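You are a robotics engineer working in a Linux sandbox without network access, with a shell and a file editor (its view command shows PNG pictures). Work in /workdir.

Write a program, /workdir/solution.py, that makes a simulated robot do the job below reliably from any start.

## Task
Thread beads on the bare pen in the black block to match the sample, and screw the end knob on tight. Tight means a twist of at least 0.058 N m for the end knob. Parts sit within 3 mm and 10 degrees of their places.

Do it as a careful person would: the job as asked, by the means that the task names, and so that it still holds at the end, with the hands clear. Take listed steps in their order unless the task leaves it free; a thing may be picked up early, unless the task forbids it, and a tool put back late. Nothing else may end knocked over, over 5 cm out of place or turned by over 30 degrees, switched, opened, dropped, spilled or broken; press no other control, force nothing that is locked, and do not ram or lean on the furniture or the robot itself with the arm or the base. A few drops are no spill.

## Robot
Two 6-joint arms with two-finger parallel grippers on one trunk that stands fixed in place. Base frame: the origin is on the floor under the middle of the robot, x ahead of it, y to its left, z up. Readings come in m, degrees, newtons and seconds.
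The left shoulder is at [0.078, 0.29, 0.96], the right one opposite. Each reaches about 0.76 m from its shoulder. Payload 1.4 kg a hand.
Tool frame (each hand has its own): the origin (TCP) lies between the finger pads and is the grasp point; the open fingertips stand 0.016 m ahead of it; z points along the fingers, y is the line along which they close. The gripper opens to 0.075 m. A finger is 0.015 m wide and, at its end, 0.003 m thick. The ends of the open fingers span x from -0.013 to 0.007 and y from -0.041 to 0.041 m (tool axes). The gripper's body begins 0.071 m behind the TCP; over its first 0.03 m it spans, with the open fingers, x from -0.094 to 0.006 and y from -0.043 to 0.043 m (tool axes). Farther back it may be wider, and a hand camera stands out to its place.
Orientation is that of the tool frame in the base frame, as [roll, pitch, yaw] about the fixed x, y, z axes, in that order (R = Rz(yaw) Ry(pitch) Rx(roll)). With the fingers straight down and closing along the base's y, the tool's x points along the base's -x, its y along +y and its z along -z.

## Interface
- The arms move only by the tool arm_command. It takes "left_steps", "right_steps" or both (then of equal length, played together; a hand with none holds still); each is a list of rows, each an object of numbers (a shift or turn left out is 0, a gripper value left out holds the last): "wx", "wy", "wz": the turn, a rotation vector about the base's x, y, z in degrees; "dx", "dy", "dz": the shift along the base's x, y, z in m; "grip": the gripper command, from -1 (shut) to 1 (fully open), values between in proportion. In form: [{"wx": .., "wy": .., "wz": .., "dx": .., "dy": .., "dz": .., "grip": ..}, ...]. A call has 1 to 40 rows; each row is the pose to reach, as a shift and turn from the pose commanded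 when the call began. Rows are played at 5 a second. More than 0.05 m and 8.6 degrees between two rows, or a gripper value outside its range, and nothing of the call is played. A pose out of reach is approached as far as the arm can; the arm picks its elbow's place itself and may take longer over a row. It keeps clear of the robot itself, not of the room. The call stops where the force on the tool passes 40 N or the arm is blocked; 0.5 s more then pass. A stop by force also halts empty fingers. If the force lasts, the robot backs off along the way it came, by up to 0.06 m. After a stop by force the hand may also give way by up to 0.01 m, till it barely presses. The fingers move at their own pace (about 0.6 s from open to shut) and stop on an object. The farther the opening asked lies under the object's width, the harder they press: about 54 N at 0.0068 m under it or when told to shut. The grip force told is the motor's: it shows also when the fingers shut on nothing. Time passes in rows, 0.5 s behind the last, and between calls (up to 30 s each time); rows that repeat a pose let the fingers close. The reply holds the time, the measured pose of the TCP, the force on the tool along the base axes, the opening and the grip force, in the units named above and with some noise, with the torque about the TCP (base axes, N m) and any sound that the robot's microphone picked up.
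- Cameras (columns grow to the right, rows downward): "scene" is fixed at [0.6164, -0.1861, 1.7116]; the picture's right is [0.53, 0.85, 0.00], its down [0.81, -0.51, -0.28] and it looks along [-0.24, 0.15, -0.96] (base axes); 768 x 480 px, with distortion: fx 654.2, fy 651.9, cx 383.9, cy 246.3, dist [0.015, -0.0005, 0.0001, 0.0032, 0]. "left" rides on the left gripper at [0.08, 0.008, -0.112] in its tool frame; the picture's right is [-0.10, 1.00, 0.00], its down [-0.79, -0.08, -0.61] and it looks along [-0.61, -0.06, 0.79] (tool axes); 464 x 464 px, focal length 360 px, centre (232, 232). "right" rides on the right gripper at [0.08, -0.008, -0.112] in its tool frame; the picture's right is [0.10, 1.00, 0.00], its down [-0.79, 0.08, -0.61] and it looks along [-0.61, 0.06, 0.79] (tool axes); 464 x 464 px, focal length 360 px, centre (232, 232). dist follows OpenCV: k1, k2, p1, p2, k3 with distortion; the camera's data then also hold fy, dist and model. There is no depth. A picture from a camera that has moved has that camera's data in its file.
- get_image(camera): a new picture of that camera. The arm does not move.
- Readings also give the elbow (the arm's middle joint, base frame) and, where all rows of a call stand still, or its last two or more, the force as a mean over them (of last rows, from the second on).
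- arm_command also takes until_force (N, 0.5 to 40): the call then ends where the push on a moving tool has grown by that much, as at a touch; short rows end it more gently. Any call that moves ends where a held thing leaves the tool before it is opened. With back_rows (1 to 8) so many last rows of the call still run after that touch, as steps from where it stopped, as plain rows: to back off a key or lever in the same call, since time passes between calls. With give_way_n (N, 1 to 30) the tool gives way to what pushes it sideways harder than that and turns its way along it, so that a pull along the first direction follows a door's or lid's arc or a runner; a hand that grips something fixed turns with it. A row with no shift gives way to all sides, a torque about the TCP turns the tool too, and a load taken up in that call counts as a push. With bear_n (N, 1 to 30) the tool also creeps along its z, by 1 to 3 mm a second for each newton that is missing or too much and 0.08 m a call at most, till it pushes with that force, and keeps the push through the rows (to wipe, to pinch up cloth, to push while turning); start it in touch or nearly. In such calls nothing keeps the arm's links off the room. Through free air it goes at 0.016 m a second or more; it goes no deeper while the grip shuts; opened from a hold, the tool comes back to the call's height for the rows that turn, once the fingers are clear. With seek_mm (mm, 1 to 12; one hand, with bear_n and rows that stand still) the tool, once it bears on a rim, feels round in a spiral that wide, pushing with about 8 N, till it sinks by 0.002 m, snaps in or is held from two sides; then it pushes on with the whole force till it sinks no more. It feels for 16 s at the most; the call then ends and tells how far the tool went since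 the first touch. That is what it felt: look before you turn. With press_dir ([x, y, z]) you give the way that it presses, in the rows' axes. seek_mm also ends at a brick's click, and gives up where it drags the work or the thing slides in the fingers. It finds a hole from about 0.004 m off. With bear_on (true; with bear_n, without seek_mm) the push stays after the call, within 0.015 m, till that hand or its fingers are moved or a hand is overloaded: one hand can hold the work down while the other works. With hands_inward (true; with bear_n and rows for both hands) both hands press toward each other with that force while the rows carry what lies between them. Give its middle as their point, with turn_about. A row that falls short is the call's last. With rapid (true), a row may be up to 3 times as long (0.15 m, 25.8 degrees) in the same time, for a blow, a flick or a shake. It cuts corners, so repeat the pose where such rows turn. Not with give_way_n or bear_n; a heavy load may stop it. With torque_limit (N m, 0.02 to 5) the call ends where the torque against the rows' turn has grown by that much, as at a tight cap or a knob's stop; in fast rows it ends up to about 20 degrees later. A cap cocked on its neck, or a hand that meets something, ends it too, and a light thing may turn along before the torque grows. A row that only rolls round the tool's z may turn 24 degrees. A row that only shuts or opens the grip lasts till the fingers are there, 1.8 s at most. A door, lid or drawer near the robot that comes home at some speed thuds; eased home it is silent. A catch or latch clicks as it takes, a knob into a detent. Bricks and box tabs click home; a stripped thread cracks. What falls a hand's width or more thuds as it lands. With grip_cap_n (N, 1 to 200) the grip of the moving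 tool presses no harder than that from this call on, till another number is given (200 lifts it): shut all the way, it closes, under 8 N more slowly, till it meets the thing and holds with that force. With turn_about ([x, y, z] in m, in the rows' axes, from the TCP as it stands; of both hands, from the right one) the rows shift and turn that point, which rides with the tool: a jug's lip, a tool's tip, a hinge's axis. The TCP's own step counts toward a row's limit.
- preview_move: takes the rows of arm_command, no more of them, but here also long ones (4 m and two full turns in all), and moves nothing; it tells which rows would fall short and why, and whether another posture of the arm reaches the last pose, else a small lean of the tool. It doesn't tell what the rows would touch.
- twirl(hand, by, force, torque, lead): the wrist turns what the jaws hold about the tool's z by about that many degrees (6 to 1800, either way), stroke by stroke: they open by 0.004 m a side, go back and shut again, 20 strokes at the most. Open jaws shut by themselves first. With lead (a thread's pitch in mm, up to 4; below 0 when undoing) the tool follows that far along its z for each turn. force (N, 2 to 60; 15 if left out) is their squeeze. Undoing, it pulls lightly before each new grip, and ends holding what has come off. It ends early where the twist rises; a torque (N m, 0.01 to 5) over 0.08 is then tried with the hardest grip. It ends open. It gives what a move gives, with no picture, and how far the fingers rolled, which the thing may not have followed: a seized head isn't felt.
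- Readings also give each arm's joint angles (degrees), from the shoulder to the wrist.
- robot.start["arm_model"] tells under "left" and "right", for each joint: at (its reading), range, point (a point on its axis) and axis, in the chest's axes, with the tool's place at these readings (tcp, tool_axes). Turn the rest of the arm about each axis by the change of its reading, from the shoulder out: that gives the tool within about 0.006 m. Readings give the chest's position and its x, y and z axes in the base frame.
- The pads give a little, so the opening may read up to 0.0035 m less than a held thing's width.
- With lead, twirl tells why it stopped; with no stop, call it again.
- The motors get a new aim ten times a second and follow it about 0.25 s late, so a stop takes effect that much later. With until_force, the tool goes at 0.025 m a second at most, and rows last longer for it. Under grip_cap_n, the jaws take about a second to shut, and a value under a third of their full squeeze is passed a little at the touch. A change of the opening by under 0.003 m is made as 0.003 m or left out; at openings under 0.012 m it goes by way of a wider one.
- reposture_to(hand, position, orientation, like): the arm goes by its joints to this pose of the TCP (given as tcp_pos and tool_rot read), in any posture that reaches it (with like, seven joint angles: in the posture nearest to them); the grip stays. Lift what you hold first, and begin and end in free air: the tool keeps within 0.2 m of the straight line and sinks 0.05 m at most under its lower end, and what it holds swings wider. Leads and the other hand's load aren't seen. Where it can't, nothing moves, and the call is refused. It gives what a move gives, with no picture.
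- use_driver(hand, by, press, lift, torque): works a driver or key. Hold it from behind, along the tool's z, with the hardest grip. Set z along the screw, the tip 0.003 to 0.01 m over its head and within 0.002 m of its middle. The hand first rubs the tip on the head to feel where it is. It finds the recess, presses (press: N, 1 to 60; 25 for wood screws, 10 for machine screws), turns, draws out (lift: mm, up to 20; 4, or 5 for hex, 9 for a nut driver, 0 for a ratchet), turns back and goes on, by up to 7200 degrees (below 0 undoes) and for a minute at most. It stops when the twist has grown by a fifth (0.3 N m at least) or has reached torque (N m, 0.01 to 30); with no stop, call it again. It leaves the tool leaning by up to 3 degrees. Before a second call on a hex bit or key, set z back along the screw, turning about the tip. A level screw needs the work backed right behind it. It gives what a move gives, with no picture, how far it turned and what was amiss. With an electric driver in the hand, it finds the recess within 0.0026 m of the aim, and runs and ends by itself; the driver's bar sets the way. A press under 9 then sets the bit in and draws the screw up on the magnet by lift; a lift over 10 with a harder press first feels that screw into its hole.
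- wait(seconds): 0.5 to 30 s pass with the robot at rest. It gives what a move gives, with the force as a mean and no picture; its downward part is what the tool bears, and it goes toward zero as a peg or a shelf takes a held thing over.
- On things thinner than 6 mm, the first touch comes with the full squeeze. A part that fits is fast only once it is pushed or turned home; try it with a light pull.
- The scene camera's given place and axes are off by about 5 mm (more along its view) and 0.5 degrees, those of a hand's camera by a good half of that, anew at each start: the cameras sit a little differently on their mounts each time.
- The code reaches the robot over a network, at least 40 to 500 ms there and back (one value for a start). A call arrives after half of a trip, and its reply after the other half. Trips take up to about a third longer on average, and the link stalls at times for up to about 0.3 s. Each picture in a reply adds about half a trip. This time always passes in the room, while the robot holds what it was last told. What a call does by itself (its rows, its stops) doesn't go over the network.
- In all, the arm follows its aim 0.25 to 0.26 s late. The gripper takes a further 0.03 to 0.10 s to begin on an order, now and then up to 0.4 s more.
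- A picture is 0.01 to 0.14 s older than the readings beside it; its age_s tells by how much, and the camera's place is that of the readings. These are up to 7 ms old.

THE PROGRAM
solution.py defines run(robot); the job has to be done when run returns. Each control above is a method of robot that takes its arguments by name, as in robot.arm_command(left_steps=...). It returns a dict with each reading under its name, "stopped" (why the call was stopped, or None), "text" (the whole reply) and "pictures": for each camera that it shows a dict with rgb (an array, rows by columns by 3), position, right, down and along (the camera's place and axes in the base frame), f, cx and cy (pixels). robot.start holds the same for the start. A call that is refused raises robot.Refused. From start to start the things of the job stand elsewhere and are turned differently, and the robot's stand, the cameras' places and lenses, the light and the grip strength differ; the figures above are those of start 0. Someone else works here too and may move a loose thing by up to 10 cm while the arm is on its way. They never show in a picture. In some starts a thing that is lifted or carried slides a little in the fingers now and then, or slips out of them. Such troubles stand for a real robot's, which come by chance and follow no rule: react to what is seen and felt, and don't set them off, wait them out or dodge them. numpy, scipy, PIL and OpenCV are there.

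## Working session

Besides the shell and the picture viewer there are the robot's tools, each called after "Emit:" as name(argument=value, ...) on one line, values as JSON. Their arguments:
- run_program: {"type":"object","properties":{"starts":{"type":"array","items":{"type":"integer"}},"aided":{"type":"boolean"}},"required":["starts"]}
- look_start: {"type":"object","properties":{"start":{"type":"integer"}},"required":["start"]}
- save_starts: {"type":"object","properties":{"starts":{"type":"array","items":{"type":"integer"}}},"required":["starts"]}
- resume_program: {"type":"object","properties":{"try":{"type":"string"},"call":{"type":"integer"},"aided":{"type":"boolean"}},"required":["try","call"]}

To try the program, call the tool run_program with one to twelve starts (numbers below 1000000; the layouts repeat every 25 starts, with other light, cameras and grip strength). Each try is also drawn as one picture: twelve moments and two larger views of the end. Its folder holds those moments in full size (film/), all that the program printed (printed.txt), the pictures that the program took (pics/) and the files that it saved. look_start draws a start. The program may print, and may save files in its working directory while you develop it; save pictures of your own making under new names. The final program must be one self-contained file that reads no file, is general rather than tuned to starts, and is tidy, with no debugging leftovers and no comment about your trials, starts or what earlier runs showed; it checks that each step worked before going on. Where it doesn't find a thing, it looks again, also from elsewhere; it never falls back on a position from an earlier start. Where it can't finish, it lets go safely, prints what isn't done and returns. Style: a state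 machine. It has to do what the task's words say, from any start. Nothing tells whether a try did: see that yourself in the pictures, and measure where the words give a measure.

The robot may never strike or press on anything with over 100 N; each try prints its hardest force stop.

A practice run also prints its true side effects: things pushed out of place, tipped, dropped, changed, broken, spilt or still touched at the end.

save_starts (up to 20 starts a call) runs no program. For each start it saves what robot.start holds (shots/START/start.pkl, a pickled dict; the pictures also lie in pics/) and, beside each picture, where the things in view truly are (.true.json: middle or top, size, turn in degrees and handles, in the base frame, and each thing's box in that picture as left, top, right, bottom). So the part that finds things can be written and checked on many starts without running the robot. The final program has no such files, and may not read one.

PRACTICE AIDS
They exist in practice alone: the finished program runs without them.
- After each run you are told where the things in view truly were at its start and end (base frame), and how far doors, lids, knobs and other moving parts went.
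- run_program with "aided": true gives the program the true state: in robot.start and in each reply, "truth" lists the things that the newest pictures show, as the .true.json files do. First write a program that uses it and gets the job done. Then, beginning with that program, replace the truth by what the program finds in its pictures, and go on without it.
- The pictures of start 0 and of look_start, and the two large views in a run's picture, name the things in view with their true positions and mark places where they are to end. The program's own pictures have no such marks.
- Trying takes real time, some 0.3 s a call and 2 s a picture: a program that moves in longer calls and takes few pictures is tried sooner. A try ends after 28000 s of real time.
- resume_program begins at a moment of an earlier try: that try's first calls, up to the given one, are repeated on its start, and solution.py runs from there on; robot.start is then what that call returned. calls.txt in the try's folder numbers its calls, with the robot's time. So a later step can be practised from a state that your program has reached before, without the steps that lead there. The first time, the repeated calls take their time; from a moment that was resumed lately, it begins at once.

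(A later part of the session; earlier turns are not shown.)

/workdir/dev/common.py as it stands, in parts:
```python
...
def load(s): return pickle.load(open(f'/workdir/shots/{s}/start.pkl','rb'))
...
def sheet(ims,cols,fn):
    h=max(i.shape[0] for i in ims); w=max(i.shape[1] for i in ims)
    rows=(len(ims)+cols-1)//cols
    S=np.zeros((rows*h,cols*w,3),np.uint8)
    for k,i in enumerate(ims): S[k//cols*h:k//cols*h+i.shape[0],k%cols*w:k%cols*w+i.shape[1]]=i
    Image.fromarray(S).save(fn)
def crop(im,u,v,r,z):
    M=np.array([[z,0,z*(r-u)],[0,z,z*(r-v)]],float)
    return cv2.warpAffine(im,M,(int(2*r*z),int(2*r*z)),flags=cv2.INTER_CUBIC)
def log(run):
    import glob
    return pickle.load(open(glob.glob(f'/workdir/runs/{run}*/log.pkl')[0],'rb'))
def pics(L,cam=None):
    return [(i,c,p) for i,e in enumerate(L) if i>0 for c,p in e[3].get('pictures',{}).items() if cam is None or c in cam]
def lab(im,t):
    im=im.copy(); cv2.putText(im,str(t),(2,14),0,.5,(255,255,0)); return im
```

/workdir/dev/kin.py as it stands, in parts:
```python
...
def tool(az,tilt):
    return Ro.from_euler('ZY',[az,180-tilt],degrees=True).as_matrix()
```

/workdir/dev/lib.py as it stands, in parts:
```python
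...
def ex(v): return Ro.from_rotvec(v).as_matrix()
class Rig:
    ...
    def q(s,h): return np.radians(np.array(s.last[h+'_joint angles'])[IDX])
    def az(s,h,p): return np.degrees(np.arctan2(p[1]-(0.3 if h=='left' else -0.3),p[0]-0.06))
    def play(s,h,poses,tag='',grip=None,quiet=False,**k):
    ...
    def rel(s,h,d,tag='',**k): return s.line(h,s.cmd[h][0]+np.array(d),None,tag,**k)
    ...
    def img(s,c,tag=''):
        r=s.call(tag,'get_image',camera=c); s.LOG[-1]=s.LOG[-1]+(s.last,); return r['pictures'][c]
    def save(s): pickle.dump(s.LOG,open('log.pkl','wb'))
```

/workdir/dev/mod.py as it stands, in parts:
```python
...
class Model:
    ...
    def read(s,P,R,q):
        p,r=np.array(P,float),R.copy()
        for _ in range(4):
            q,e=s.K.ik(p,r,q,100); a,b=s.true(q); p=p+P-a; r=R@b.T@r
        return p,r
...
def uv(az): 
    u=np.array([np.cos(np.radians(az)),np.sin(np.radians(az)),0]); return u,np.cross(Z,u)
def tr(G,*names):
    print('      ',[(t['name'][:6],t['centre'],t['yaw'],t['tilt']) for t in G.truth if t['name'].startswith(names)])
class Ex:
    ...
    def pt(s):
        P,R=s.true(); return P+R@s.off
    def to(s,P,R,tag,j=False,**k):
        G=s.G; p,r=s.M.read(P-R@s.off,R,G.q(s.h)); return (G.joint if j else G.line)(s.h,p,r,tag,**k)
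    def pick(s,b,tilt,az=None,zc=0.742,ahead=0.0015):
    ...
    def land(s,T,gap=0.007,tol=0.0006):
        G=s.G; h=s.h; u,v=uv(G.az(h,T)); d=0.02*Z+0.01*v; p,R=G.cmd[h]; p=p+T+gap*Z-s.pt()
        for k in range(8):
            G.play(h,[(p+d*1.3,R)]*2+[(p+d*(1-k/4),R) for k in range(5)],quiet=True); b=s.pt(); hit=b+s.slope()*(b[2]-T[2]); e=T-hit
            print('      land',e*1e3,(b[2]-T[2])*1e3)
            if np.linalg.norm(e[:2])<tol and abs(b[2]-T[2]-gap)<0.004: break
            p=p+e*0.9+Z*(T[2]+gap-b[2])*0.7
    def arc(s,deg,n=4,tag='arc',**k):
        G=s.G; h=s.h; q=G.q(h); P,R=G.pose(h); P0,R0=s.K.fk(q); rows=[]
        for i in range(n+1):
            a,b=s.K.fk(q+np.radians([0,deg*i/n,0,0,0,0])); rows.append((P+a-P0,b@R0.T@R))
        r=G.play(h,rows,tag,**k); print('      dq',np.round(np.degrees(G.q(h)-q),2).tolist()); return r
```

Emit:
run_program(starts=[13], aided=true)

```text
start 13: the program crashed; ended at 18 s after 12 calls; force stops 0; side effects: bp knob is still touched; picture: runs/011_start13/film.png
truly, at the start (base frame, m): gold spacer bead middle [0.578, -0.008, 0.744], turned -93.0 degrees; purple round bead middle [0.381, -0.073, 0.747], turned 55.0 degrees; white faceted bead middle [0.43, -0.034, 0.745], turned 94.0 degrees; pink melon bead middle [0.623, -0.112, 0.748], turned 12.0 degrees; teal round bead middle [0.389, 0.025, 0.747], turned 72.0 degrees; gold spacer bead middle [0.461, 0.037, 0.744], turned 102.0 degrees; end knob middle [0.326, -0.06, 0.748], turned -46.0 degrees; pin board middle [0.479, -0.17, 0.747], turned -90.0 degrees; bare pen middle [0.511, -0.04, 0.822], turned -90.0 degrees; blue faceted bead middle [0.505, -0.17, 0.755], turned -90.0 degrees; pin board middle [0.479, 0.09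, 0.747], turned -90.0 degrees; pen block middle [0.511, -0.04, 0.764], turned -90.0 degrees; yellow round bead middle [0.557, 0.09, 0.757], turned -90.0 degrees; sliding lid middle [0.466, 0.362, 0.749], turned 0.0 degrees; sample stand middle [0.64, 0.119, 0.823], turned -73.0 degrees
truly, at the end (base frame, m): gold spacer bead middle [0.578, -0.008, 0.744], turned -93.0 degrees; purple round bead middle [0.381, -0.073, 0.747], turned 55.0 degrees; white faceted bead middle [0.43, -0.034, 0.745], turned 94.0 degrees; pink melon bead middle [0.623, -0.112, 0.748], turned 12.0 degrees; teal round bead middle [0.389, 0.025, 0.747], turned 72.0 degrees; gold spacer bead middle [0.461, 0.037, 0.744], turned 102.0 degrees; end knob middle [0.451, -0.016, 0.95], turned -49.0 degrees; bare pen middle [0.511, -0.04, 0.822], turned -90.0 degrees; yellow round bead middle [0.557, 0.09, 0.757], turned -90.0 degrees; pen block middle [0.511, -0.04, 0.764], turned -90.0 degrees; pin board middle [0.479, 0.09, 0.747], turned -90.0 degrees; sample stand middle [0.64, 0.119, 0.823], turned -73.0 degrees; blue faceted bead middle [0.505, -0.17, 0.755], turned -90.0 degrees; pin board middle [0.479, -0.17, 0.747], turned -90.0 degrees; sliding lid middle [0.466, 0.362, 0.749], turned 0.0 degrees
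  1 obs      l t=2.9 p=[445.1  19.8 967.7] e=[-4.5  1.7  2.3] er=[0.4 0.2 0.3] F=[0.7, -0.3, 0.9] T=[-0.01, 0.09, 0.06] w=0.0750 g=0.1
   pick err [ 0.  -0.   0.2]
  7 shut     r t=12.2 p=[322.6 -72.  751.2] e=[1.9 0.3 2.9] er=[ 0.3 -0.3 -0.4] F=[1.1, 0.9, 1.4] T=[-0.07, 0.03, -0.02] w=0.0126 g=55.0
   off [ 4.5  0.  18.9]
       [('end kn', [0.321, -0.063, 0.929], -45.0, 1)]
 11 pen      r t=17.5 p=[453.2 -29.  955.7] e=[-55.2  19.8   7.7] er=[-0.4  6.   7.2] F=[-25.2, -4.3, 1.3] T=[0.36, -2.24, 0.04] w=0.0126 g=55.0
Traceback (most recent call last):
  File "solution.py", line 6, in run
    try: go(G)
         ~~^^^
  File "solution.py", line 15, in go
    E.land(pen); G.img(h); G.img('left'); tr(G,'end','bare')
    ~~~~~~^^^^^
  File "/workdir/dev/mod.py", line 50, in land
    G.play(h,[(p+d*1.3,R)]*2+[(p+d*(1-k/4),R) for k in range(5)],quiet=True); b=s.pt(); hit=b+s.slope()*(b[2]-T[2]); e=T-hit
    ~~~~~~^^^^^^^^^^^^^^^^^^^^^^^^^^^^^^^^^^^^^^^^^^^^^^^^^^^^^^^^^^^^^^^^^^
  File "/workdir/dev/lib.py", line 40, in play
    r=s.call(tag,'arm_command',**{h+'_steps':rows},**k)
  File "/workdir/dev/lib.py", line 21, in call
    r=getattr(s.r,fn)(**k)
Refused: row 1 steps farther than a row can; nothing moved
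```

View /workdir/runs/011_start13/film.png

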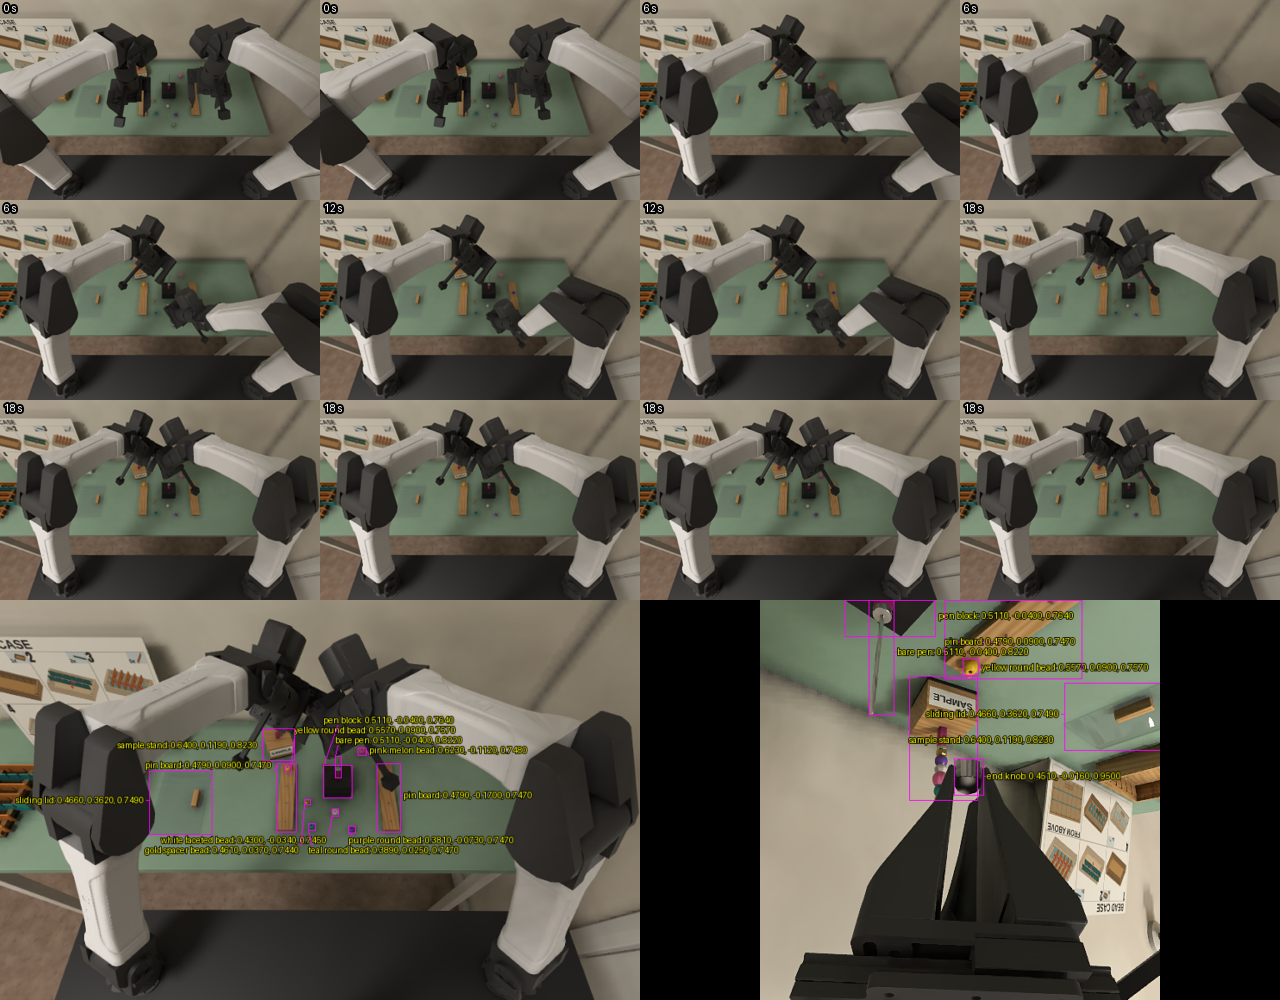

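```bash
cd /workdir; cat > solution.py <<'E'
import sys; sys.path.insert(0,'/workdir/dev')
from mod import *
np.set_printoptions(precision=1,suppress=True)
def run(robot):
    G=Rig(robot)
    try: go(G)
    finally: G.save()
def go(G):
    h='right'; E=Ex(G,h); pen=np.array([0.511,-0.04,0.898])
    O=Ex(G,'left'); az=G.az('left',pen)-20; u,v=uv(az)
    O.to(pen-0.27*u+0.08*Z,tool(az,35),'obs',j=True)
    b=G.T['end knob'].copy(); b[2]=0.74
    E.pick(b,40); tr(G,'end')
    E.to(pen+0.04*Z,tool(G.az(h,pen),40),'pen',j=True)
    O.to(pen-0.17*u+0.035*Z,tool(az,35),'obs',j=True)
    E.land(pen); G.img(h); G.img('left'); tr(G,'end','bare')
    for k in range(3):
        E.arc(1.3); print('      pt',(E.pt()-pen)*1e3); G.img(h); G.img('left'); tr(G,'end','bare')
E
```

```text
(no output)
```

Emit:
run_program(starts=[13], aided=true)

```text
start 13: the program ran to its end; ended at 41 s after 29 calls; force stops 0; side effects: bp knob is still touched; picture: runs/012_start13/film.png
truly, at the start (base frame, m): gold spacer bead middle [0.578, -0.008, 0.744], turned -93.0 degrees; purple round bead middle [0.381, -0.073, 0.747], turned 55.0 degrees; white faceted bead middle [0.43, -0.034, 0.745], turned 94.0 degrees; pink melon bead middle [0.623, -0.112, 0.748], turned 12.0 degrees; teal round bead middle [0.389, 0.025, 0.747], turned 72.0 degrees; gold spacer bead middle [0.461, 0.037, 0.744], turned 102.0 degrees; end knob middle [0.326, -0.06, 0.748], turned -46.0 degrees; pin board middle [0.479, -0.17, 0.747], turned -90.0 degrees; bare pen middle [0.511, -0.04, 0.822], turned -90.0 degrees; blue faceted bead middle [0.505, -0.17, 0.755], turned -90.0 degrees; pin board middle [0.479, 0.09, 0.747], turned -90.0 degrees; pen block middle [0.511,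 -0.04, 0.764], turned -90.0 degrees; yellow round bead middle [0.557, 0.09, 0.757], turned -90.0 degrees; sliding lid middle [0.466, 0.362, 0.749], turned 0.0 degrees; sample stand middle [0.64, 0.119, 0.823], turned -73.0 degrees
truly, at the end (base frame, m): gold spacer bead middle [0.578, -0.008, 0.744], turned -93.0 degrees; purple round bead middle [0.381, -0.073, 0.747], turned 55.0 degrees; white faceted bead middle [0.43, -0.034, 0.745], turned 94.0 degrees; pink melon bead middle [0.623, -0.112, 0.748], turned 12.0 degrees; teal round bead middle [0.389, 0.025, 0.747], turned 72.0 degrees; gold spacer bead middle [0.461, 0.037, 0.744], turned 102.0 degrees; end knob middle [0.511, -0.039, 0.901], turned -57.0 degrees; bare pen middle [0.511, -0.04, 0.822], turned -90.0 degrees; pen block middle [0.511, -0.04, 0.764], turned -90.0 degrees; pin board middle [0.479, 0.09, 0.747], turned -90.0 degrees; blue faceted bead middle [0.505, -0.17, 0.755], turned -90.0 degrees; yellow round bead middle [0.557, 0.09, 0.757], turned -90.0 degrees; pin board middle [0.479, -0.17, 0.747], turned -90.0 degrees; sample stand middle [0.64, 0.119, 0.823], turned -73.0 degrees; sliding lid middle [0.466, 0.362, 0.749], turned 0.0 degrees
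  1 obs      l t=3.5 p=[365.6 182.6 981.6] e=[ 0.3 -0.5 -0.8] er=[0.4 0.6 0.3] F=[5.2, -1.8, 3.0] T=[0.03, 0.09, 0.1] w=0.0750 g=0.1
   pick err [ 0.   0.  -0.2]
  8 shut     r t=13.7 p=[322.6 -71.  751.1] e=[1.8 0.4 2.9] er=[ 0.2 -0.3 -0.4] F=[0.3, -0.5, 1.0] T=[0.0, 0.05, -0.01] w=0.0126 g=54.7
   off [ 5.1  0.  18.3]
       [('end kn', [0.32, -0.063, 0.927], -45.0, 1)]
 12 pen      r t=19.4 p=[506.5 -48.1 950.9] e=[-2.6  0.2  2.9] er=[ 0.1 -0.2  0. ] F=[2.5, 1.1, 0.3] T=[-0.04, 0.08, 0.01] w=0.0126 g=55.0
 13 obs      l t=21.0 p=[414.8 100.3 940.6] e=[-4.3  3.9  1.3] er=[ 0.3  0.4 -0.3] F=[-5.0, 3.5, -1.7] T=[-0.03, 0.06, -0.13] w=0.0750 g=0.1
      land [-0.9 -0.6  0. ] 10.940831282214681
      land [-0.8 -1.2  0. ] 9.90173117644144
      land [-1.3  1.2  0. ] 5.773964897211159
      land [ 0.5 -0.4  0. ] 4.874293575286681
      land [0.5 0.3 0. ] 5.51834061606693
       [('end kn', [0.511, -0.039, 0.911], -57.0, 1), ('bare p', [0.511, -0.04, 0.822], -90.0, 0)]
 21 arc      r t=34.7 p=[508.  -48.3 908.2] e=[0.1 0.6 5.7] er=[ 0.2 -0.6 -0.1] F=[-3.0, -1.4, 0.3] T=[0.03, -0.03, 0.03] w=0.0126 g=55.1
      dq [0.1, 0.7, 0.0, 0.0, 0.1, 0.1]
      pt [-0.9  0.3 -0.8]
       [('end kn', [0.51, -0.039, 0.905], -57.0, 1), ('bare p', [0.511, -0.04, 0.822], -90.0, 0)]
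 24 arc      r t=37.3 p=[508.2 -48.1 904.9] e=[1.4 0.8 7.9] er=[ 0.5 -0.9  0.1] F=[-3.3, -0.6, 1.4] T=[-0.02, 0.05, 0.04] w=0.0126 g=54.9
      dq [0.0, 0.4, 0.0, -0.1, 0.0, -0.1]
      pt [-0.8  0.1 -4.1]
       [('end kn', [0.51, -0.039, 0.901], -57.0, 0), ('bare p', [0.511, -0.04, 0.822], -90.0, 0)]
 27 arc      r t=39.9 p=[508.4 -48.4 904.9] e=[ 1.4  0.4 11.2] er=[ 0.6 -1.1 -0. ] F=[-1.1, -0.5, 2.3] T=[-0.1, 0.09, 0.01] w=0.0126 g=54.9
      dq [-0.1, -0.1, 0.0, -0.1, 0.0, 0.0]
      pt [ 0.1 -0.4 -3. ]
       [('end kn', [0.511, -0.039, 0.901], -57.0, 1), ('bare p', [0.511, -0.04, 0.822], -90.0, 0)]
```

```bash
cd /workdir; python -c "
import sys; sys.path.insert(0,'dev')
from common import *
L=log('012'); P=pics(L,['right']); Q=pics(L,['left'])
sheet([lab(crop(p['rgb'],232,190,58,4)[::-1,::-1],i) for i,c,p in P[3:]]+[lab(Q[0][2]['rgb'][::-1,::-1],0)]+[lab(crop(p['rgb'],232,200,58,4)[::-1,::-1],i) for i,c,p in Q[::2]]+[lab(crop(P[0][2]['rgb'],232,190,58,4)[::-1,::-1],0)],4,'dev/b.png')
"
```

```text
(no output)
```

View /workdir/dev/b.png

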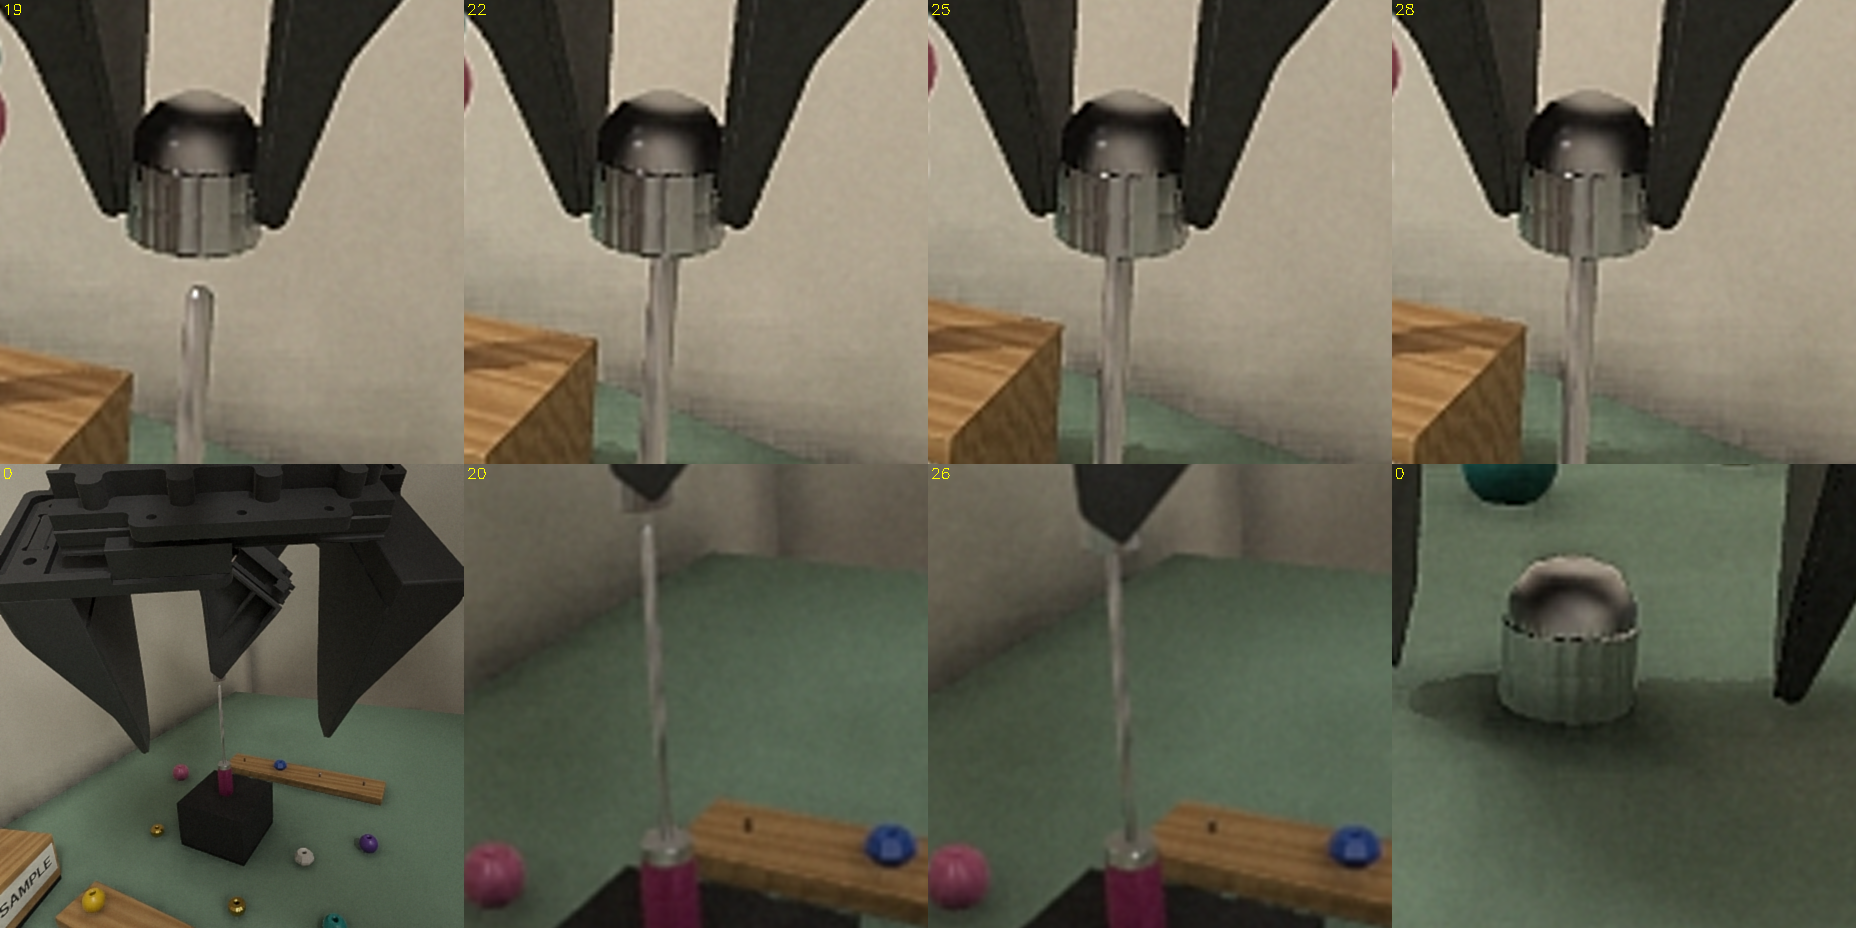

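```bash
cd /workdir; cat > solution.py <<'E'
import sys; sys.path.insert(0,'/workdir/dev')
from mod import *
np.set_printoptions(precision=1,suppress=True)
def run(robot):
    G=Rig(robot,pickle.load(open('/workdir/shots/13/start.pkl','rb'))['arm_model'])
    try: go(G)
    finally: G.save()
def go(G):
    h='right'; E=Ex(G,h); pen=np.array([0.511,-0.04,0.898]); E.off=np.array([0.0051,0,0.0183])
    G.cmd[h]=(G.cmd[h][0]-np.array([1.4,0.8,7.9])*1e-3,ex(-np.radians([0.5,-0.9,0.1]))@G.cmd[h][1])
    O=Ex(G,'left'); az=G.az('left',pen)-20; u,v=uv(az)
    O.to(pen-0.25*u+0.06*Z,tool(az,35),'obs',j=True)
    az=G.az(h,pen); c=pen-0.0045*Z
    def swing(a0,a1,dz,tag,**k):
        n=int(np.ceil(abs(a1-a0)/5)); q=G.q(h)
        r=G.play(h,[E.M.read(c+dz*Z-tool(az+a,40)@E.off,tool(az+a,40),q) for a in np.linspace(a0,a1,n+1)],tag,**k)
        print('      pt',(E.pt()-pen)*1e3); G.img(h); G.img('left'); tr(G,'end','bare','pen b')
    swing(0,-35,-0.006,'turn')
    for k in range(8):
        G.rel(h,[0,0,0],'open',grip=-0.15,hold=1,quiet=True)
        swing(-35,35,-0.002,'back')
        G.rel(h,[0,0,0],'shut',grip=-1,hold=1,quiet=True)
        swing(35,-35,-0.004,'turn')
E
```

```text
(no output)
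```

Emit:
resume_program(try="012_start13", call=24, aided=true)

```text
start 13: the program ran to its end; ended at 140 s after 68 calls; force stops 0; side effects: bp knob is still touched; picture: runs/013_start13/film.png
truly, at the start (base frame, m): gold spacer bead middle [0.578, -0.008, 0.744], turned -93.0 degrees; purple round bead middle [0.381, -0.073, 0.747], turned 55.0 degrees; white faceted bead middle [0.43, -0.034, 0.745], turned 94.0 degrees; pink melon bead middle [0.623, -0.112, 0.748], turned 12.0 degrees; teal round bead middle [0.389, 0.025, 0.747], turned 72.0 degrees; gold spacer bead middle [0.461, 0.037, 0.744], turned 102.0 degrees; end knob middle [0.326, -0.06, 0.748], turned -46.0 degrees; pin board middle [0.479, -0.17, 0.747], turned -90.0 degrees; bare pen middle [0.511, -0.04, 0.822], turned -90.0 degrees; blue faceted bead middle [0.505, -0.17, 0.755], turned -90.0 degrees; pin board middle [0.479, 0.09, 0.747], turned -90.0 degrees; pen block middle [0.511, -0.04, 0.764], turned -90.0 degrees; yellow round bead middle [0.557, 0.09, 0.757], turned -90.0 degrees; sliding lid middle [0.466, 0.362, 0.749], turned 0.0 degrees; sample stand middle [0.64, 0.119, 0.823], turned -73.0 degrees
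truly, at the end (base frame, m): gold spacer bead middle [0.578, -0.008, 0.744], turned -93.0 degrees; purple round bead middle [0.381, -0.073, 0.747], turned 55.0 degrees; white faceted bead middle [0.43, -0.034, 0.745], turned 94.0 degrees; pink melon bead middle [0.623, -0.112, 0.748], turned 12.0 degrees; teal round bead middle [0.389, 0.025, 0.747], turned 72.0 degrees; gold spacer bead middle [0.461, 0.037, 0.744], turned 102.0 degrees; end knob middle [0.511, -0.04, 0.901], turned 101.0 degrees; bare pen middle [0.511, -0.04, 0.822], turned -94.0 degrees; pen block middle [0.511, -0.04, 0.764], turned -90.0 degrees; blue faceted bead middle [0.505, -0.17, 0.755], turned -90.0 degrees; yellow round bead middle [0.557, 0.09, 0.757], turned -90.0 degrees; pin board middle [0.479, -0.17, 0.747], turned -90.0 degrees; pin board middle [0.479, 0.09, 0.747], turned -90.0 degrees; sample stand middle [0.64, 0.119, 0.823], turned -73.0 degrees; sliding lid middle [0.466, 0.362, 0.749], turned 0.0 degrees
 -90.0, 0)]
 38 back     r t=96.3 p=[510.  -49.  905.8] e=[-1.6  0.7  2.6] er=[-0.1 -0.3 -0.4] F=[-10.7, -2.7, -2.0] T=[-0.02, -0.07, -0.1] w=0.0317 g=0.2
      pt [-1.8  1.1 -3.8]
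       [('end kn', [0.51, -0.04, 0.901], 6.0, 0), ('bare p', [0.511, -0.04, 0.822], -93.0, 0), ('pen bl', [0.511, -0.04, 0.764], -90.0, 0)]
 42 turn     r t=102.5 p=[508.1 -45.3 905.4] e=[0.7 0.  4.5] er=[ 0.8 -0.2  0.3] F=[-6.8, -6.9, -0.1] T=[0.08, -0.04, 0.07] w=0.0126 g=55.2
      pt [ 0.5  0.5 -4.2]
       [('end kn', [0.511, -0.04, 0.901], -60.0, 0), ('bare p', [0.511, -0.04, 0.822], -94.0, 0), ('pen bl', [0.511, -0.04, 0.764], -90.0, 0)]
 46 back     r t=108.5 p=[509.6 -49.4 905.7] e=[-2.   0.3  2.5] er=[ 0.  -0.5 -0.3] F=[-7.4, -1.5, -1.1] T=[-0.05, -0.02, -0.09] w=0.0316 g=0.1
      pt [-1.6  0.4 -4.1]
       [('end kn', [0.511, -0.04, 0.901], -60.0, 0), ('bare p', [0.511, -0.04, 0.822], -93.0, 0), ('pen bl', [0.511, -0.04, 0.764], -90.0, 0)]
 50 turn     r t=114.7 p=[508.4 -45.2 905.3] e=[1.  0.1 4.4] er=[ 0.9 -0.1  0.4] F=[-6.3, -5.7, -0.1] T=[0.05, -0.03, 0.07] w=0.0126 g=55.1
      pt [ 1.1  0.4 -3.3]
       [('end kn', [0.512, -0.04, 0.901], -126.0, 0), ('bare p', [0.511, -0.04, 0.822], -94.0, 0), ('pen bl', [0.511, -0.04, 0.764], -90.0, 0)]
 54 back     r t=120.8 p=[510.2 -49.3 905.8] e=[-1.4  0.4  2.6] er=[-0.  -0.3 -0.5] F=[-8.6, -1.4, -1.4] T=[-0.04, -0.09, -0.06] w=0.0316 g=0.1
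      pt [-1.2  0.7 -4. ]
       [('end kn', [0.511, -0.04, 0.901], -125.0, 0), ('bare p', [0.511, -0.04, 0.822], -94.0, 0), ('pen bl', [0.511, -0.04, 0.764], -90.0, 0)]
 58 turn     r t=126.8 p=[508.6 -45.4 905.9] e=[ 1.2 -0.1  5. ] er=[ 0.9 -0.4  0.4] F=[-7.0, -5.1, 0.0] T=[0.08, -0.03, 0.13] w=0.0126 g=55.0
      pt [ 1.2  0.2 -3.1]
       [('end kn', [0.512, -0.04, 0.901], 168.0, 0), ('bare p', [0.511, -0.04, 0.822], -94.0, 0), ('pen bl', [0.511, -0.04, 0.764], -90.0, 0)]
 62 back     r t=132.9 p=[509.9 -49.4 905.7] e=[-1.7  0.3  2.5] er=[ 0.  -0.5 -0.3] F=[-3.7, -2.4, -1.4] T=[0.08, -0.02, -0.05] w=0.0317 g=0.1
      pt [-1.5  0.5 -3.7]
       [('end kn', [0.512, -0.04, 0.901], 168.0, 0), ('bare p', [0.511, -0.04, 0.822], -93.0, 0), ('pen bl', [0.511, -0.04, 0.764], -90.0, 0)]
 66 turn     r t=139.0 p=[507.3 -45.3 905.2] e=[-0.1  0.   4.3] er=[ 0.8 -0.3  0.5] F=[-6.8, -5.0, 0.1] T=[0.08, 0.03, 0.11] w=0.0126 g=55.2
      pt [-0.1  0.3 -4.4]
       [('end kn', [0.511, -0.04, 0.901], 101.0, 0), ('bare p', [0.511, -0.04, 0.822], -94.0, 0), ('pen bl', [0.511, -0.04, 0.764], -90.0, 0)]
```

```bash
cd /workdir; cat runs/013_start13/printed.txt | cut -c1-220
```

```text
  1 obs      l t=38.7 p=[382.3 161.1 961.3] e=[ 6.2 -4.4 -1.5] er=[ 0.1 -0.3  0.4] F=[2.7, -1.2, 0.6] T=[0.01, 0.01, 0.12] w=0.0750 g=0.1
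  2 turn     r t=41.1 p=[507.9 -45.1 905.2] e=[0.5 0.2 6.3] er=[ 0.8 -0.5  0.5] F=[-7.3, -6.9, -1.4] T=[0.05, 0.02, 0.14] w=0.0126 g=55.3
      pt [ 0.7 -0.2 -3.5]
       [('end kn', [0.512, -0.041, 0.901], -91.0, 1), ('bare p', [0.511, -0.04, 0.822], -93.0, 1), ('pen bl', [0.511, -0.04, 0.764], -90.0, 0)]
  6 back     r t=47.2 p=[510.3 -49.5 906. ] e=[-1.3  0.2  2.8] er=[-0.2 -0.5 -0.5] F=[-6.4, -2.5, -1.1] T=[-0.06, -0.04, -0.1] w=0.0317 g=0.1
      pt [-1.1 -0.  -3.4]
       [('end kn', [0.512, -0.04, 0.901], -91.0, 0), ('bare p', [0.511, -0.04, 0.822], -93.0, 0), ('pen bl', [0.511, -0.04, 0.764], -90.0, 0)]
 10 turn     r t=53.4 p=[507.  -45.1 905.8] e=[-0.4  0.2  4.9] er=[ 0.8 -0.2  0.4] F=[-0.9, -1.6, -0.4] T=[0.1, -0.02, 0.1] w=0.0125 g=54.8
      pt [-0.1  0.1 -3.2]
       [('end kn', [0.511, -0.04, 0.901], -157.0, 0), ('bare p', [0.511, -0.04, 0.822], -94.0, 0), ('pen bl', [0.511, -0.04, 0.764], -90.0, 0)]
 14 back     r t=59.5 p=[509.8 -50.6 905.6] e=[-1.8 -0.9  2.4] er=[ 0.  -0.4 -0.2] F=[-7.8, -1.3, -0.8] T=[-0.05, 0.0, -0.07] w=0.0315 g=0.0
      pt [-1.9 -0.5 -4.4]
       [('end kn', [0.511, -0.04, 0.901], -157.0, 0), ('bare p', [0.511, -0.04, 0.822], -93.0, 0), ('pen bl', [0.511, -0.04, 0.764], -90.0, 0)]
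 18 turn     r t=65.5 p=[506.8 -45.1 906.1] e=[-0.6  0.2  5.2] er=[ 0.9 -0.5  0.6] F=[-4.9, -3.8, -0.2] T=[0.08, 0.08, 0.1] w=0.0126 g=54.8
      pt [-0.7  0.6 -3.1]
       [('end kn', [0.51, -0.04, 0.901], 136.0, 0), ('bare p', [0.511, -0.04, 0.822], -94.0, 0), ('pen bl', [0.511, -0.04, 0.764], -90.0, 0)]
 22 back     r t=71.6 p=[509.7 -49.5 905.5] e=[-1.9  0.2  2.3] er=[ 0.  -0.5 -0.3] F=[-7.4, -2.3, -2.1] T=[-0.03, -0.04, -0.08] w=0.0316 g=0.1
      pt [-1.9  0.2 -4.3]
       [('end kn', [0.51, -0.04, 0.901], 137.0, 0), ('bare p', [0.511, -0.04, 0.822], -93.0, 0), ('pen bl', [0.511, -0.04, 0.764], -90.0, 0)]
 26 turn     r t=77.6 p=[508.1 -45.4 906.1] e=[ 0.7 -0.1  5.2] er=[ 0.9 -0.4  0.2] F=[-6.0, -4.3, -0.2] T=[0.06, -0.02, 0.11] w=0.0126 g=54.6
      pt [ 0.5  0.6 -3.3]
       [('end kn', [0.511, -0.04, 0.901], 71.0, 0), ('bare p', [0.511, -0.04, 0.822], -94.0, 0), ('pen bl', [0.511, -0.04, 0.764], -90.0, 0)]
 30 back     r t=84.0 p=[509.7 -49.9 905.7] e=[-1.9 -0.2  2.5] er=[-0.1 -0.4 -0.2] F=[-11.3, -2.5, -2.3] T=[-0.06, -0.05, -0.09] w=0.0316 g=0.1
      pt [-1.7  0.2 -3.8]
       [('end kn', [0.511, -0.04, 0.901], 71.0, 0), ('bare p', [0.511, -0.04, 0.822], -93.0, 0), ('pen bl', [0.511, -0.04, 0.764], -90.0, 0)]
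 34 turn     r t=90.0 p=[507.5 -45.1 905.3] e=[0.1 0.2 4.4] er=[ 0.6 -0.4  0.5] F=[-4.3, -4.6, 0.4] T=[0.06, 0.0, 0.1] w=0.0126 g=55.1
      pt [ 0.1  0.8 -3.6]
       [('end kn', [0.51, -0.04, 0.901], 6.0, 0), ('bare p', [0.511, -0.04, 0.822], -94.0, 0), ('pen bl', [0.511, -0.04, 0.764], -90.0, 0)]
 38 back     r t=96.3 p=[510.  -49.  905.8] e=[-1.6  0.7  2.6] er=[-0.1 -0.3 -0.4] F=[-10.7, -2.7, -2.0] T=[-0.02, -0.07, -0.1] w=0.0317 g=0.2
      pt [-1.8  1.1 -3.8]
       [('end kn', [0.51, -0.04, 0.901], 6.0, 0), ('bare p', [0.511, -0.04, 0.822], -93.0, 0), ('pen bl', [0.511, -0.04, 0.764], -90.0, 0)]
 42 turn     r t=102.5 p=[508.1 -45.3 905.4] e=[0.7 0.  4.5] er=[ 0.8 -0.2  0.3] F=[-6.8, -6.9, -0.1] T=[0.08, -0.04, 0.07] w=0.0126 g=55.2
      pt [ 0.5  0.5 -4.2]
       [('end kn', [0.511, -0.04, 0.901], -60.0, 0), ('bare p', [0.511, -0.04, 0.822], -94.0, 0), ('pen bl', [0.511, -0.04, 0.764], -90.0, 0)]
 46 back     r t=108.5 p=[509.6 -49.4 905.7] e=[-2.   0.3  2.5] er=[ 0.  -0.5 -0.3] F=[-7.4, -1.5, -1.1] T=[-0.05, -0.02, -0.09] w=0.0316 g=0.1
      pt [-1.6  0.4 -4.1]
       [('end kn', [0.511, -0.04, 0.901], -60.0, 0), ('bare p', [0.511, -0.04, 0.822], -93.0, 0), ('pen bl', [0.511, -0.04, 0.764], -90.0, 0)]
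 50 turn     r t=114.7 p=[508.4 -45.2 905.3] e=[1.  0.1 4.4] er=[ 0.9 -0.1  0.4] F=[-6.3, -5.7, -0.1] T=[0.05, -0.03, 0.07] w=0.0126 g=55.1
      pt [ 1.1  0.4 -3.3]
       [('end kn', [0.512, -0.04, 0.901], -126.0, 0), ('bare p', [0.511, -0.04, 0.822], -94.0, 0), ('pen bl', [0.511, -0.04, 0.764], -90.0, 0)]
 54 back     r t=120.8 p=[510.2 -49.3 905.8] e=[-1.4  0.4  2.6] er=[-0.  -0.3 -0.5] F=[-8.6, -1.4, -1.4] T=[-0.04, -0.09, -0.06] w=0.0316 g=0.1
      pt [-1.2  0.7 -4. ]
       [('end kn', [0.511, -0.04, 0.901], -125.0, 0), ('bare p', [0.511, -0.04, 0.822], -94.0, 0), ('pen bl', [0.511, -0.04, 0.764], -90.0, 0)]
 58 turn     r t=126.8 p=[508.6 -45.4 905.9] e=[ 1.2 -0.1  5. ] er=[ 0.9 -0.4  0.4] F=[-7.0, -5.1, 0.0] T=[0.08, -0.03, 0.13] w=0.0126 g=55.0
      pt [ 1.2  0.2 -3.1]
       [('end kn', [0.512, -0.04, 0.901], 168.0, 0), ('bare p', [0.511, -0.04, 0.822], -94.0, 0), ('pen bl', [0.511, -0.04, 0.764], -90.0, 0)]
 62 back     r t=132.9 p=[509.9 -49.4 905.7] e=[-1.7  0.3  2.5] er=[ 0.  -0.5 -0.3] F=[-3.7, -2.4, -1.4] T=[0.08, -0.02, -0.05] w=0.0317 g=0.1
      pt [-1.5  0.5 -3.7]
       [('end kn', [0.512, -0.04, 0.901], 168.0, 0), ('bare p', [0.511, -0.04, 0.822], -93.0, 0), ('pen bl', [0.511, -0.04, 0.764], -90.0, 0)]
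 66 turn     r t=139.0 p=[507.3 -45.3 905.2] e=[-0.1  0.   4.3] er=[ 0.8 -0.3  0.5] F=[-6.8, -5.0, 0.1] T=[0.08, 0.03, 0.11] w=0.0126 g=55.2
      pt [-0.1  0.3 -4.4]
       [('end kn', [0.511, -0.04, 0.901], 101.0, 0), ('bare p', [0.511, -0.04, 0.822], -94.0, 0), ('pen bl', [0.511, -0.04, 0.764], -90.0, 0)]
```

```bash
cd /workdir; tail -5 runs/013_start13/calls.txt; cat > solution.py <<'E'
import sys; sys.path.insert(0,'/workdir/dev')
from mod import *
np.set_printoptions(precision=1,suppress=True)
def run(robot):
    G=Rig(robot,pickle.load(open('/workdir/shots/13/start.pkl','rb'))['arm_model'])
    try: go(G)
    finally: G.save()
def go(G):
    h='right'; E=Ex(G,h); pen=np.array([0.511,-0.04,0.898]); E.off=np.array([0.0051,0,0.0183])
    G.cmd[h]=(G.cmd[h][0]-np.array([-0.1,0,4.3])*1e-3,ex(-np.radians([0.8,-0.3,0.5]))@G.cmd[h][1])
    az=G.az(h,pen); c=pen-0.0045*Z
    def swing(a0,a1,dz,tag,look=True,**k):
        n=int(np.ceil(abs(a1-a0)/7)); q=G.q(h)
        r=G.play(h,[E.M.read(c+dz*Z-tool(az+a,40)@E.off,tool(az+a,40),q) for a in np.linspace(a0,a1,n+1)],tag,quiet=not look,**k)
        if look: G.img(h); G.img('left'); tr(G,'end','bare','pen b')
    for k in range(16):
        G.rel(h,[0,0,0],'open',grip=-0.15,quiet=True)
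        swing(-35,35,-0.002,'back',False)
        G.rel(h,[0,0,0],'shut',grip=-1,quiet=True)
        swing(35,-35,-0.004,'turn')
E
```

```text
88 133.6 s get_image
89 135.2 s arm_command
90 139.0 s arm_command
91 139.3 s get_image
92 139.7 s get_image
```

Emit:
resume_program(try="013_start13", call=90, aided=true)

```text
start 13: the program ran to its end; ended at 290 s after 96 calls; force stops 0; side effects: bp knob is still touched; picture: runs/014_start13/film.png
truly, at the start (base frame, m): gold spacer bead middle [0.578, -0.008, 0.744], turned -93.0 degrees; purple round bead middle [0.381, -0.073, 0.747], turned 55.0 degrees; white faceted bead middle [0.43, -0.034, 0.745], turned 94.0 degrees; pink melon bead middle [0.623, -0.112, 0.748], turned 12.0 degrees; teal round bead middle [0.389, 0.025, 0.747], turned 72.0 degrees; gold spacer bead middle [0.461, 0.037, 0.744], turned 102.0 degrees; end knob middle [0.326, -0.06, 0.748], turned -46.0 degrees; pin board middle [0.479, -0.17, 0.747], turned -90.0 degrees; bare pen middle [0.511, -0.04, 0.822], turned -90.0 degrees; blue faceted bead middle [0.505, -0.17, 0.755], turned -90.0 degrees; pin board middle [0.479, 0.09, 0.747], turned -90.0 degrees; pen block middle [0.511, -0.04, 0.764], turned -90.0 degrees; yellow round bead middle [0.557, 0.09, 0.757], turned -90.0 degrees; sliding lid middle [0.466, 0.362, 0.749], turned 0.0 degrees; sample stand middle [0.64, 0.119, 0.823], turned -73.0 degrees
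truly, at the end (base frame, m): gold spacer bead middle [0.578, -0.008, 0.744], turned -93.0 degrees; purple round bead middle [0.381, -0.073, 0.747], turned 55.0 degrees; white faceted bead middle [0.43, -0.034, 0.745], turned 94.0 degrees; pink melon bead middle [0.623, -0.112, 0.748], turned 12.0 degrees; teal round bead middle [0.389, 0.025, 0.747], turned 72.0 degrees; gold spacer bead middle [0.461, 0.037, 0.744], turned 102.0 degrees; end knob middle [0.511, -0.04, 0.899], turned 124.0 degrees; bare pen middle [0.511, -0.04, 0.822], turned -94.0 degrees; pen block middle [0.511, -0.04, 0.764], turned -90.0 degrees; blue faceted bead middle [0.505, -0.17, 0.755], turned -90.0 degrees; yellow round bead middle [0.557, 0.09, 0.757], turned -90.0 degrees; pin board middle [0.479, 0.09, 0.747], turned -90.0 degrees; pin board middle [0.479, -0.17, 0.747], turned -90.0 degrees; sample stand middle [0.64, 0.119, 0.823], turned -73.0 degrees; sliding lid middle [0.466, 0.362, 0.749], turned 0.0 degrees
] e=[-0.4  0.7  4.2] er=[ 1.1 -0.3  0.7] F=[-6.2, -4.8, 0.1] T=[0.12, 0.01, 0.09] w=0.0125 g=55.0
       [('end kn', [0.51, -0.039, 0.9], -71.0, 1), ('bare p', [0.511, -0.04, 0.822], -94.0, 0), ('pen bl', [0.511, -0.04, 0.764], -90.0, 0)]
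 52 turn     r t=223.0 p=[507.2 -44.4 905.1] e=[-0.2  0.9  4.2] er=[ 1.  -0.   0.6] F=[-6.5, -4.3, -0.3] T=[0.1, 0.02, 0.08] w=0.0126 g=55.3
       [('end kn', [0.511, -0.039, 0.9], -137.0, 0), ('bare p', [0.511, -0.04, 0.822], -94.0, 0), ('pen bl', [0.511, -0.04, 0.764], -90.0, 0)]
 58 turn     r t=232.4 p=[507.3 -45.  905.2] e=[-0.1  0.3  4.3] er=[ 0.9 -0.2  0.5] F=[-7.1, -5.9, 0.0] T=[0.1, -0.07, 0.06] w=0.0125 g=55.2
       [('end kn', [0.511, -0.039, 0.9], 158.0, 0), ('bare p', [0.511, -0.04, 0.822], -94.0, 0), ('pen bl', [0.511, -0.04, 0.764], -90.0, 0)]
 64 turn     r t=241.9 p=[507.7 -44.9 905.4] e=[0.3 0.4 4.5] er=[ 0.7 -0.2  0.3] F=[-7.5, -6.1, 0.4] T=[0.07, 0.02, 0.11] w=0.0126 g=55.5
       [('end kn', [0.511, -0.04, 0.9], 92.0, 0), ('bare p', [0.511, -0.04, 0.822], -94.0, 0), ('pen bl', [0.511, -0.04, 0.764], -90.0, 0)]
 70 turn     r t=251.2 p=[507.7 -45.  905.6] e=[0.3 0.3 4.7] er=[ 0.9 -0.2  0.6] F=[-7.3, -5.5, -0.3] T=[0.11, -0.02, 0.12] w=0.0126 g=55.1
       [('end kn', [0.512, -0.04, 0.899], 26.0, 0), ('bare p', [0.512, -0.04, 0.822], -94.0, 0), ('pen bl', [0.511, -0.04, 0.764], -90.0, 0)]
 76 turn     r t=260.5 p=[507.5 -45.3 905.4] e=[0.1 0.  4.5] er=[ 0.9 -0.3  0.4] F=[-8.0, -6.6, 0.4] T=[0.03, -0.05, 0.13] w=0.0126 g=54.2
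       [('end kn', [0.511, -0.04, 0.899], -39.0, 0), ('bare p', [0.511, -0.04, 0.822], -94.0, 0), ('pen bl', [0.511, -0.04, 0.764], -90.0, 0)]
 82 turn     r t=270.1 p=[508.  -45.3 906. ] e=[0.6 0.  5.1] er=[ 0.8 -0.3  0.3] F=[-7.4, -6.2, -0.3] T=[0.06, -0.03, 0.11] w=0.0126 g=54.8
       [('end kn', [0.512, -0.041, 0.899], -105.0, 0), ('bare p', [0.511, -0.04, 0.822], -94.0, 0), ('pen bl', [0.511, -0.04, 0.764], -90.0, 0)]
 88 turn     r t=279.6 p=[507.8 -44.9 905.8] e=[0.4 0.4 4.9] er=[ 0.8 -0.3  0.6] F=[-5.1, -4.5, -0.3] T=[0.11, -0.05, 0.07] w=0.0126 g=55.2
       [('end kn', [0.511, -0.04, 0.899], -170.0, 0), ('bare p', [0.511, -0.04, 0.822], -94.0, 0), ('pen bl', [0.511, -0.04, 0.764], -90.0, 0)]
 94 turn     r t=288.9 p=[507.4 -45.1 904. ] e=[-0.   0.2  3.1] er=[ 0.9 -0.1  0.5] F=[-5.4, -4.8, 0.5] T=[0.1, 0.04, 0.13] w=0.0126 g=54.4
       [('end kn', [0.511, -0.04, 0.899], 124.0, 0), ('bare p', [0.511, -0.04, 0.822], -94.0, 0), ('pen bl', [0.511, -0.04, 0.764], -90.0, 0)]
```

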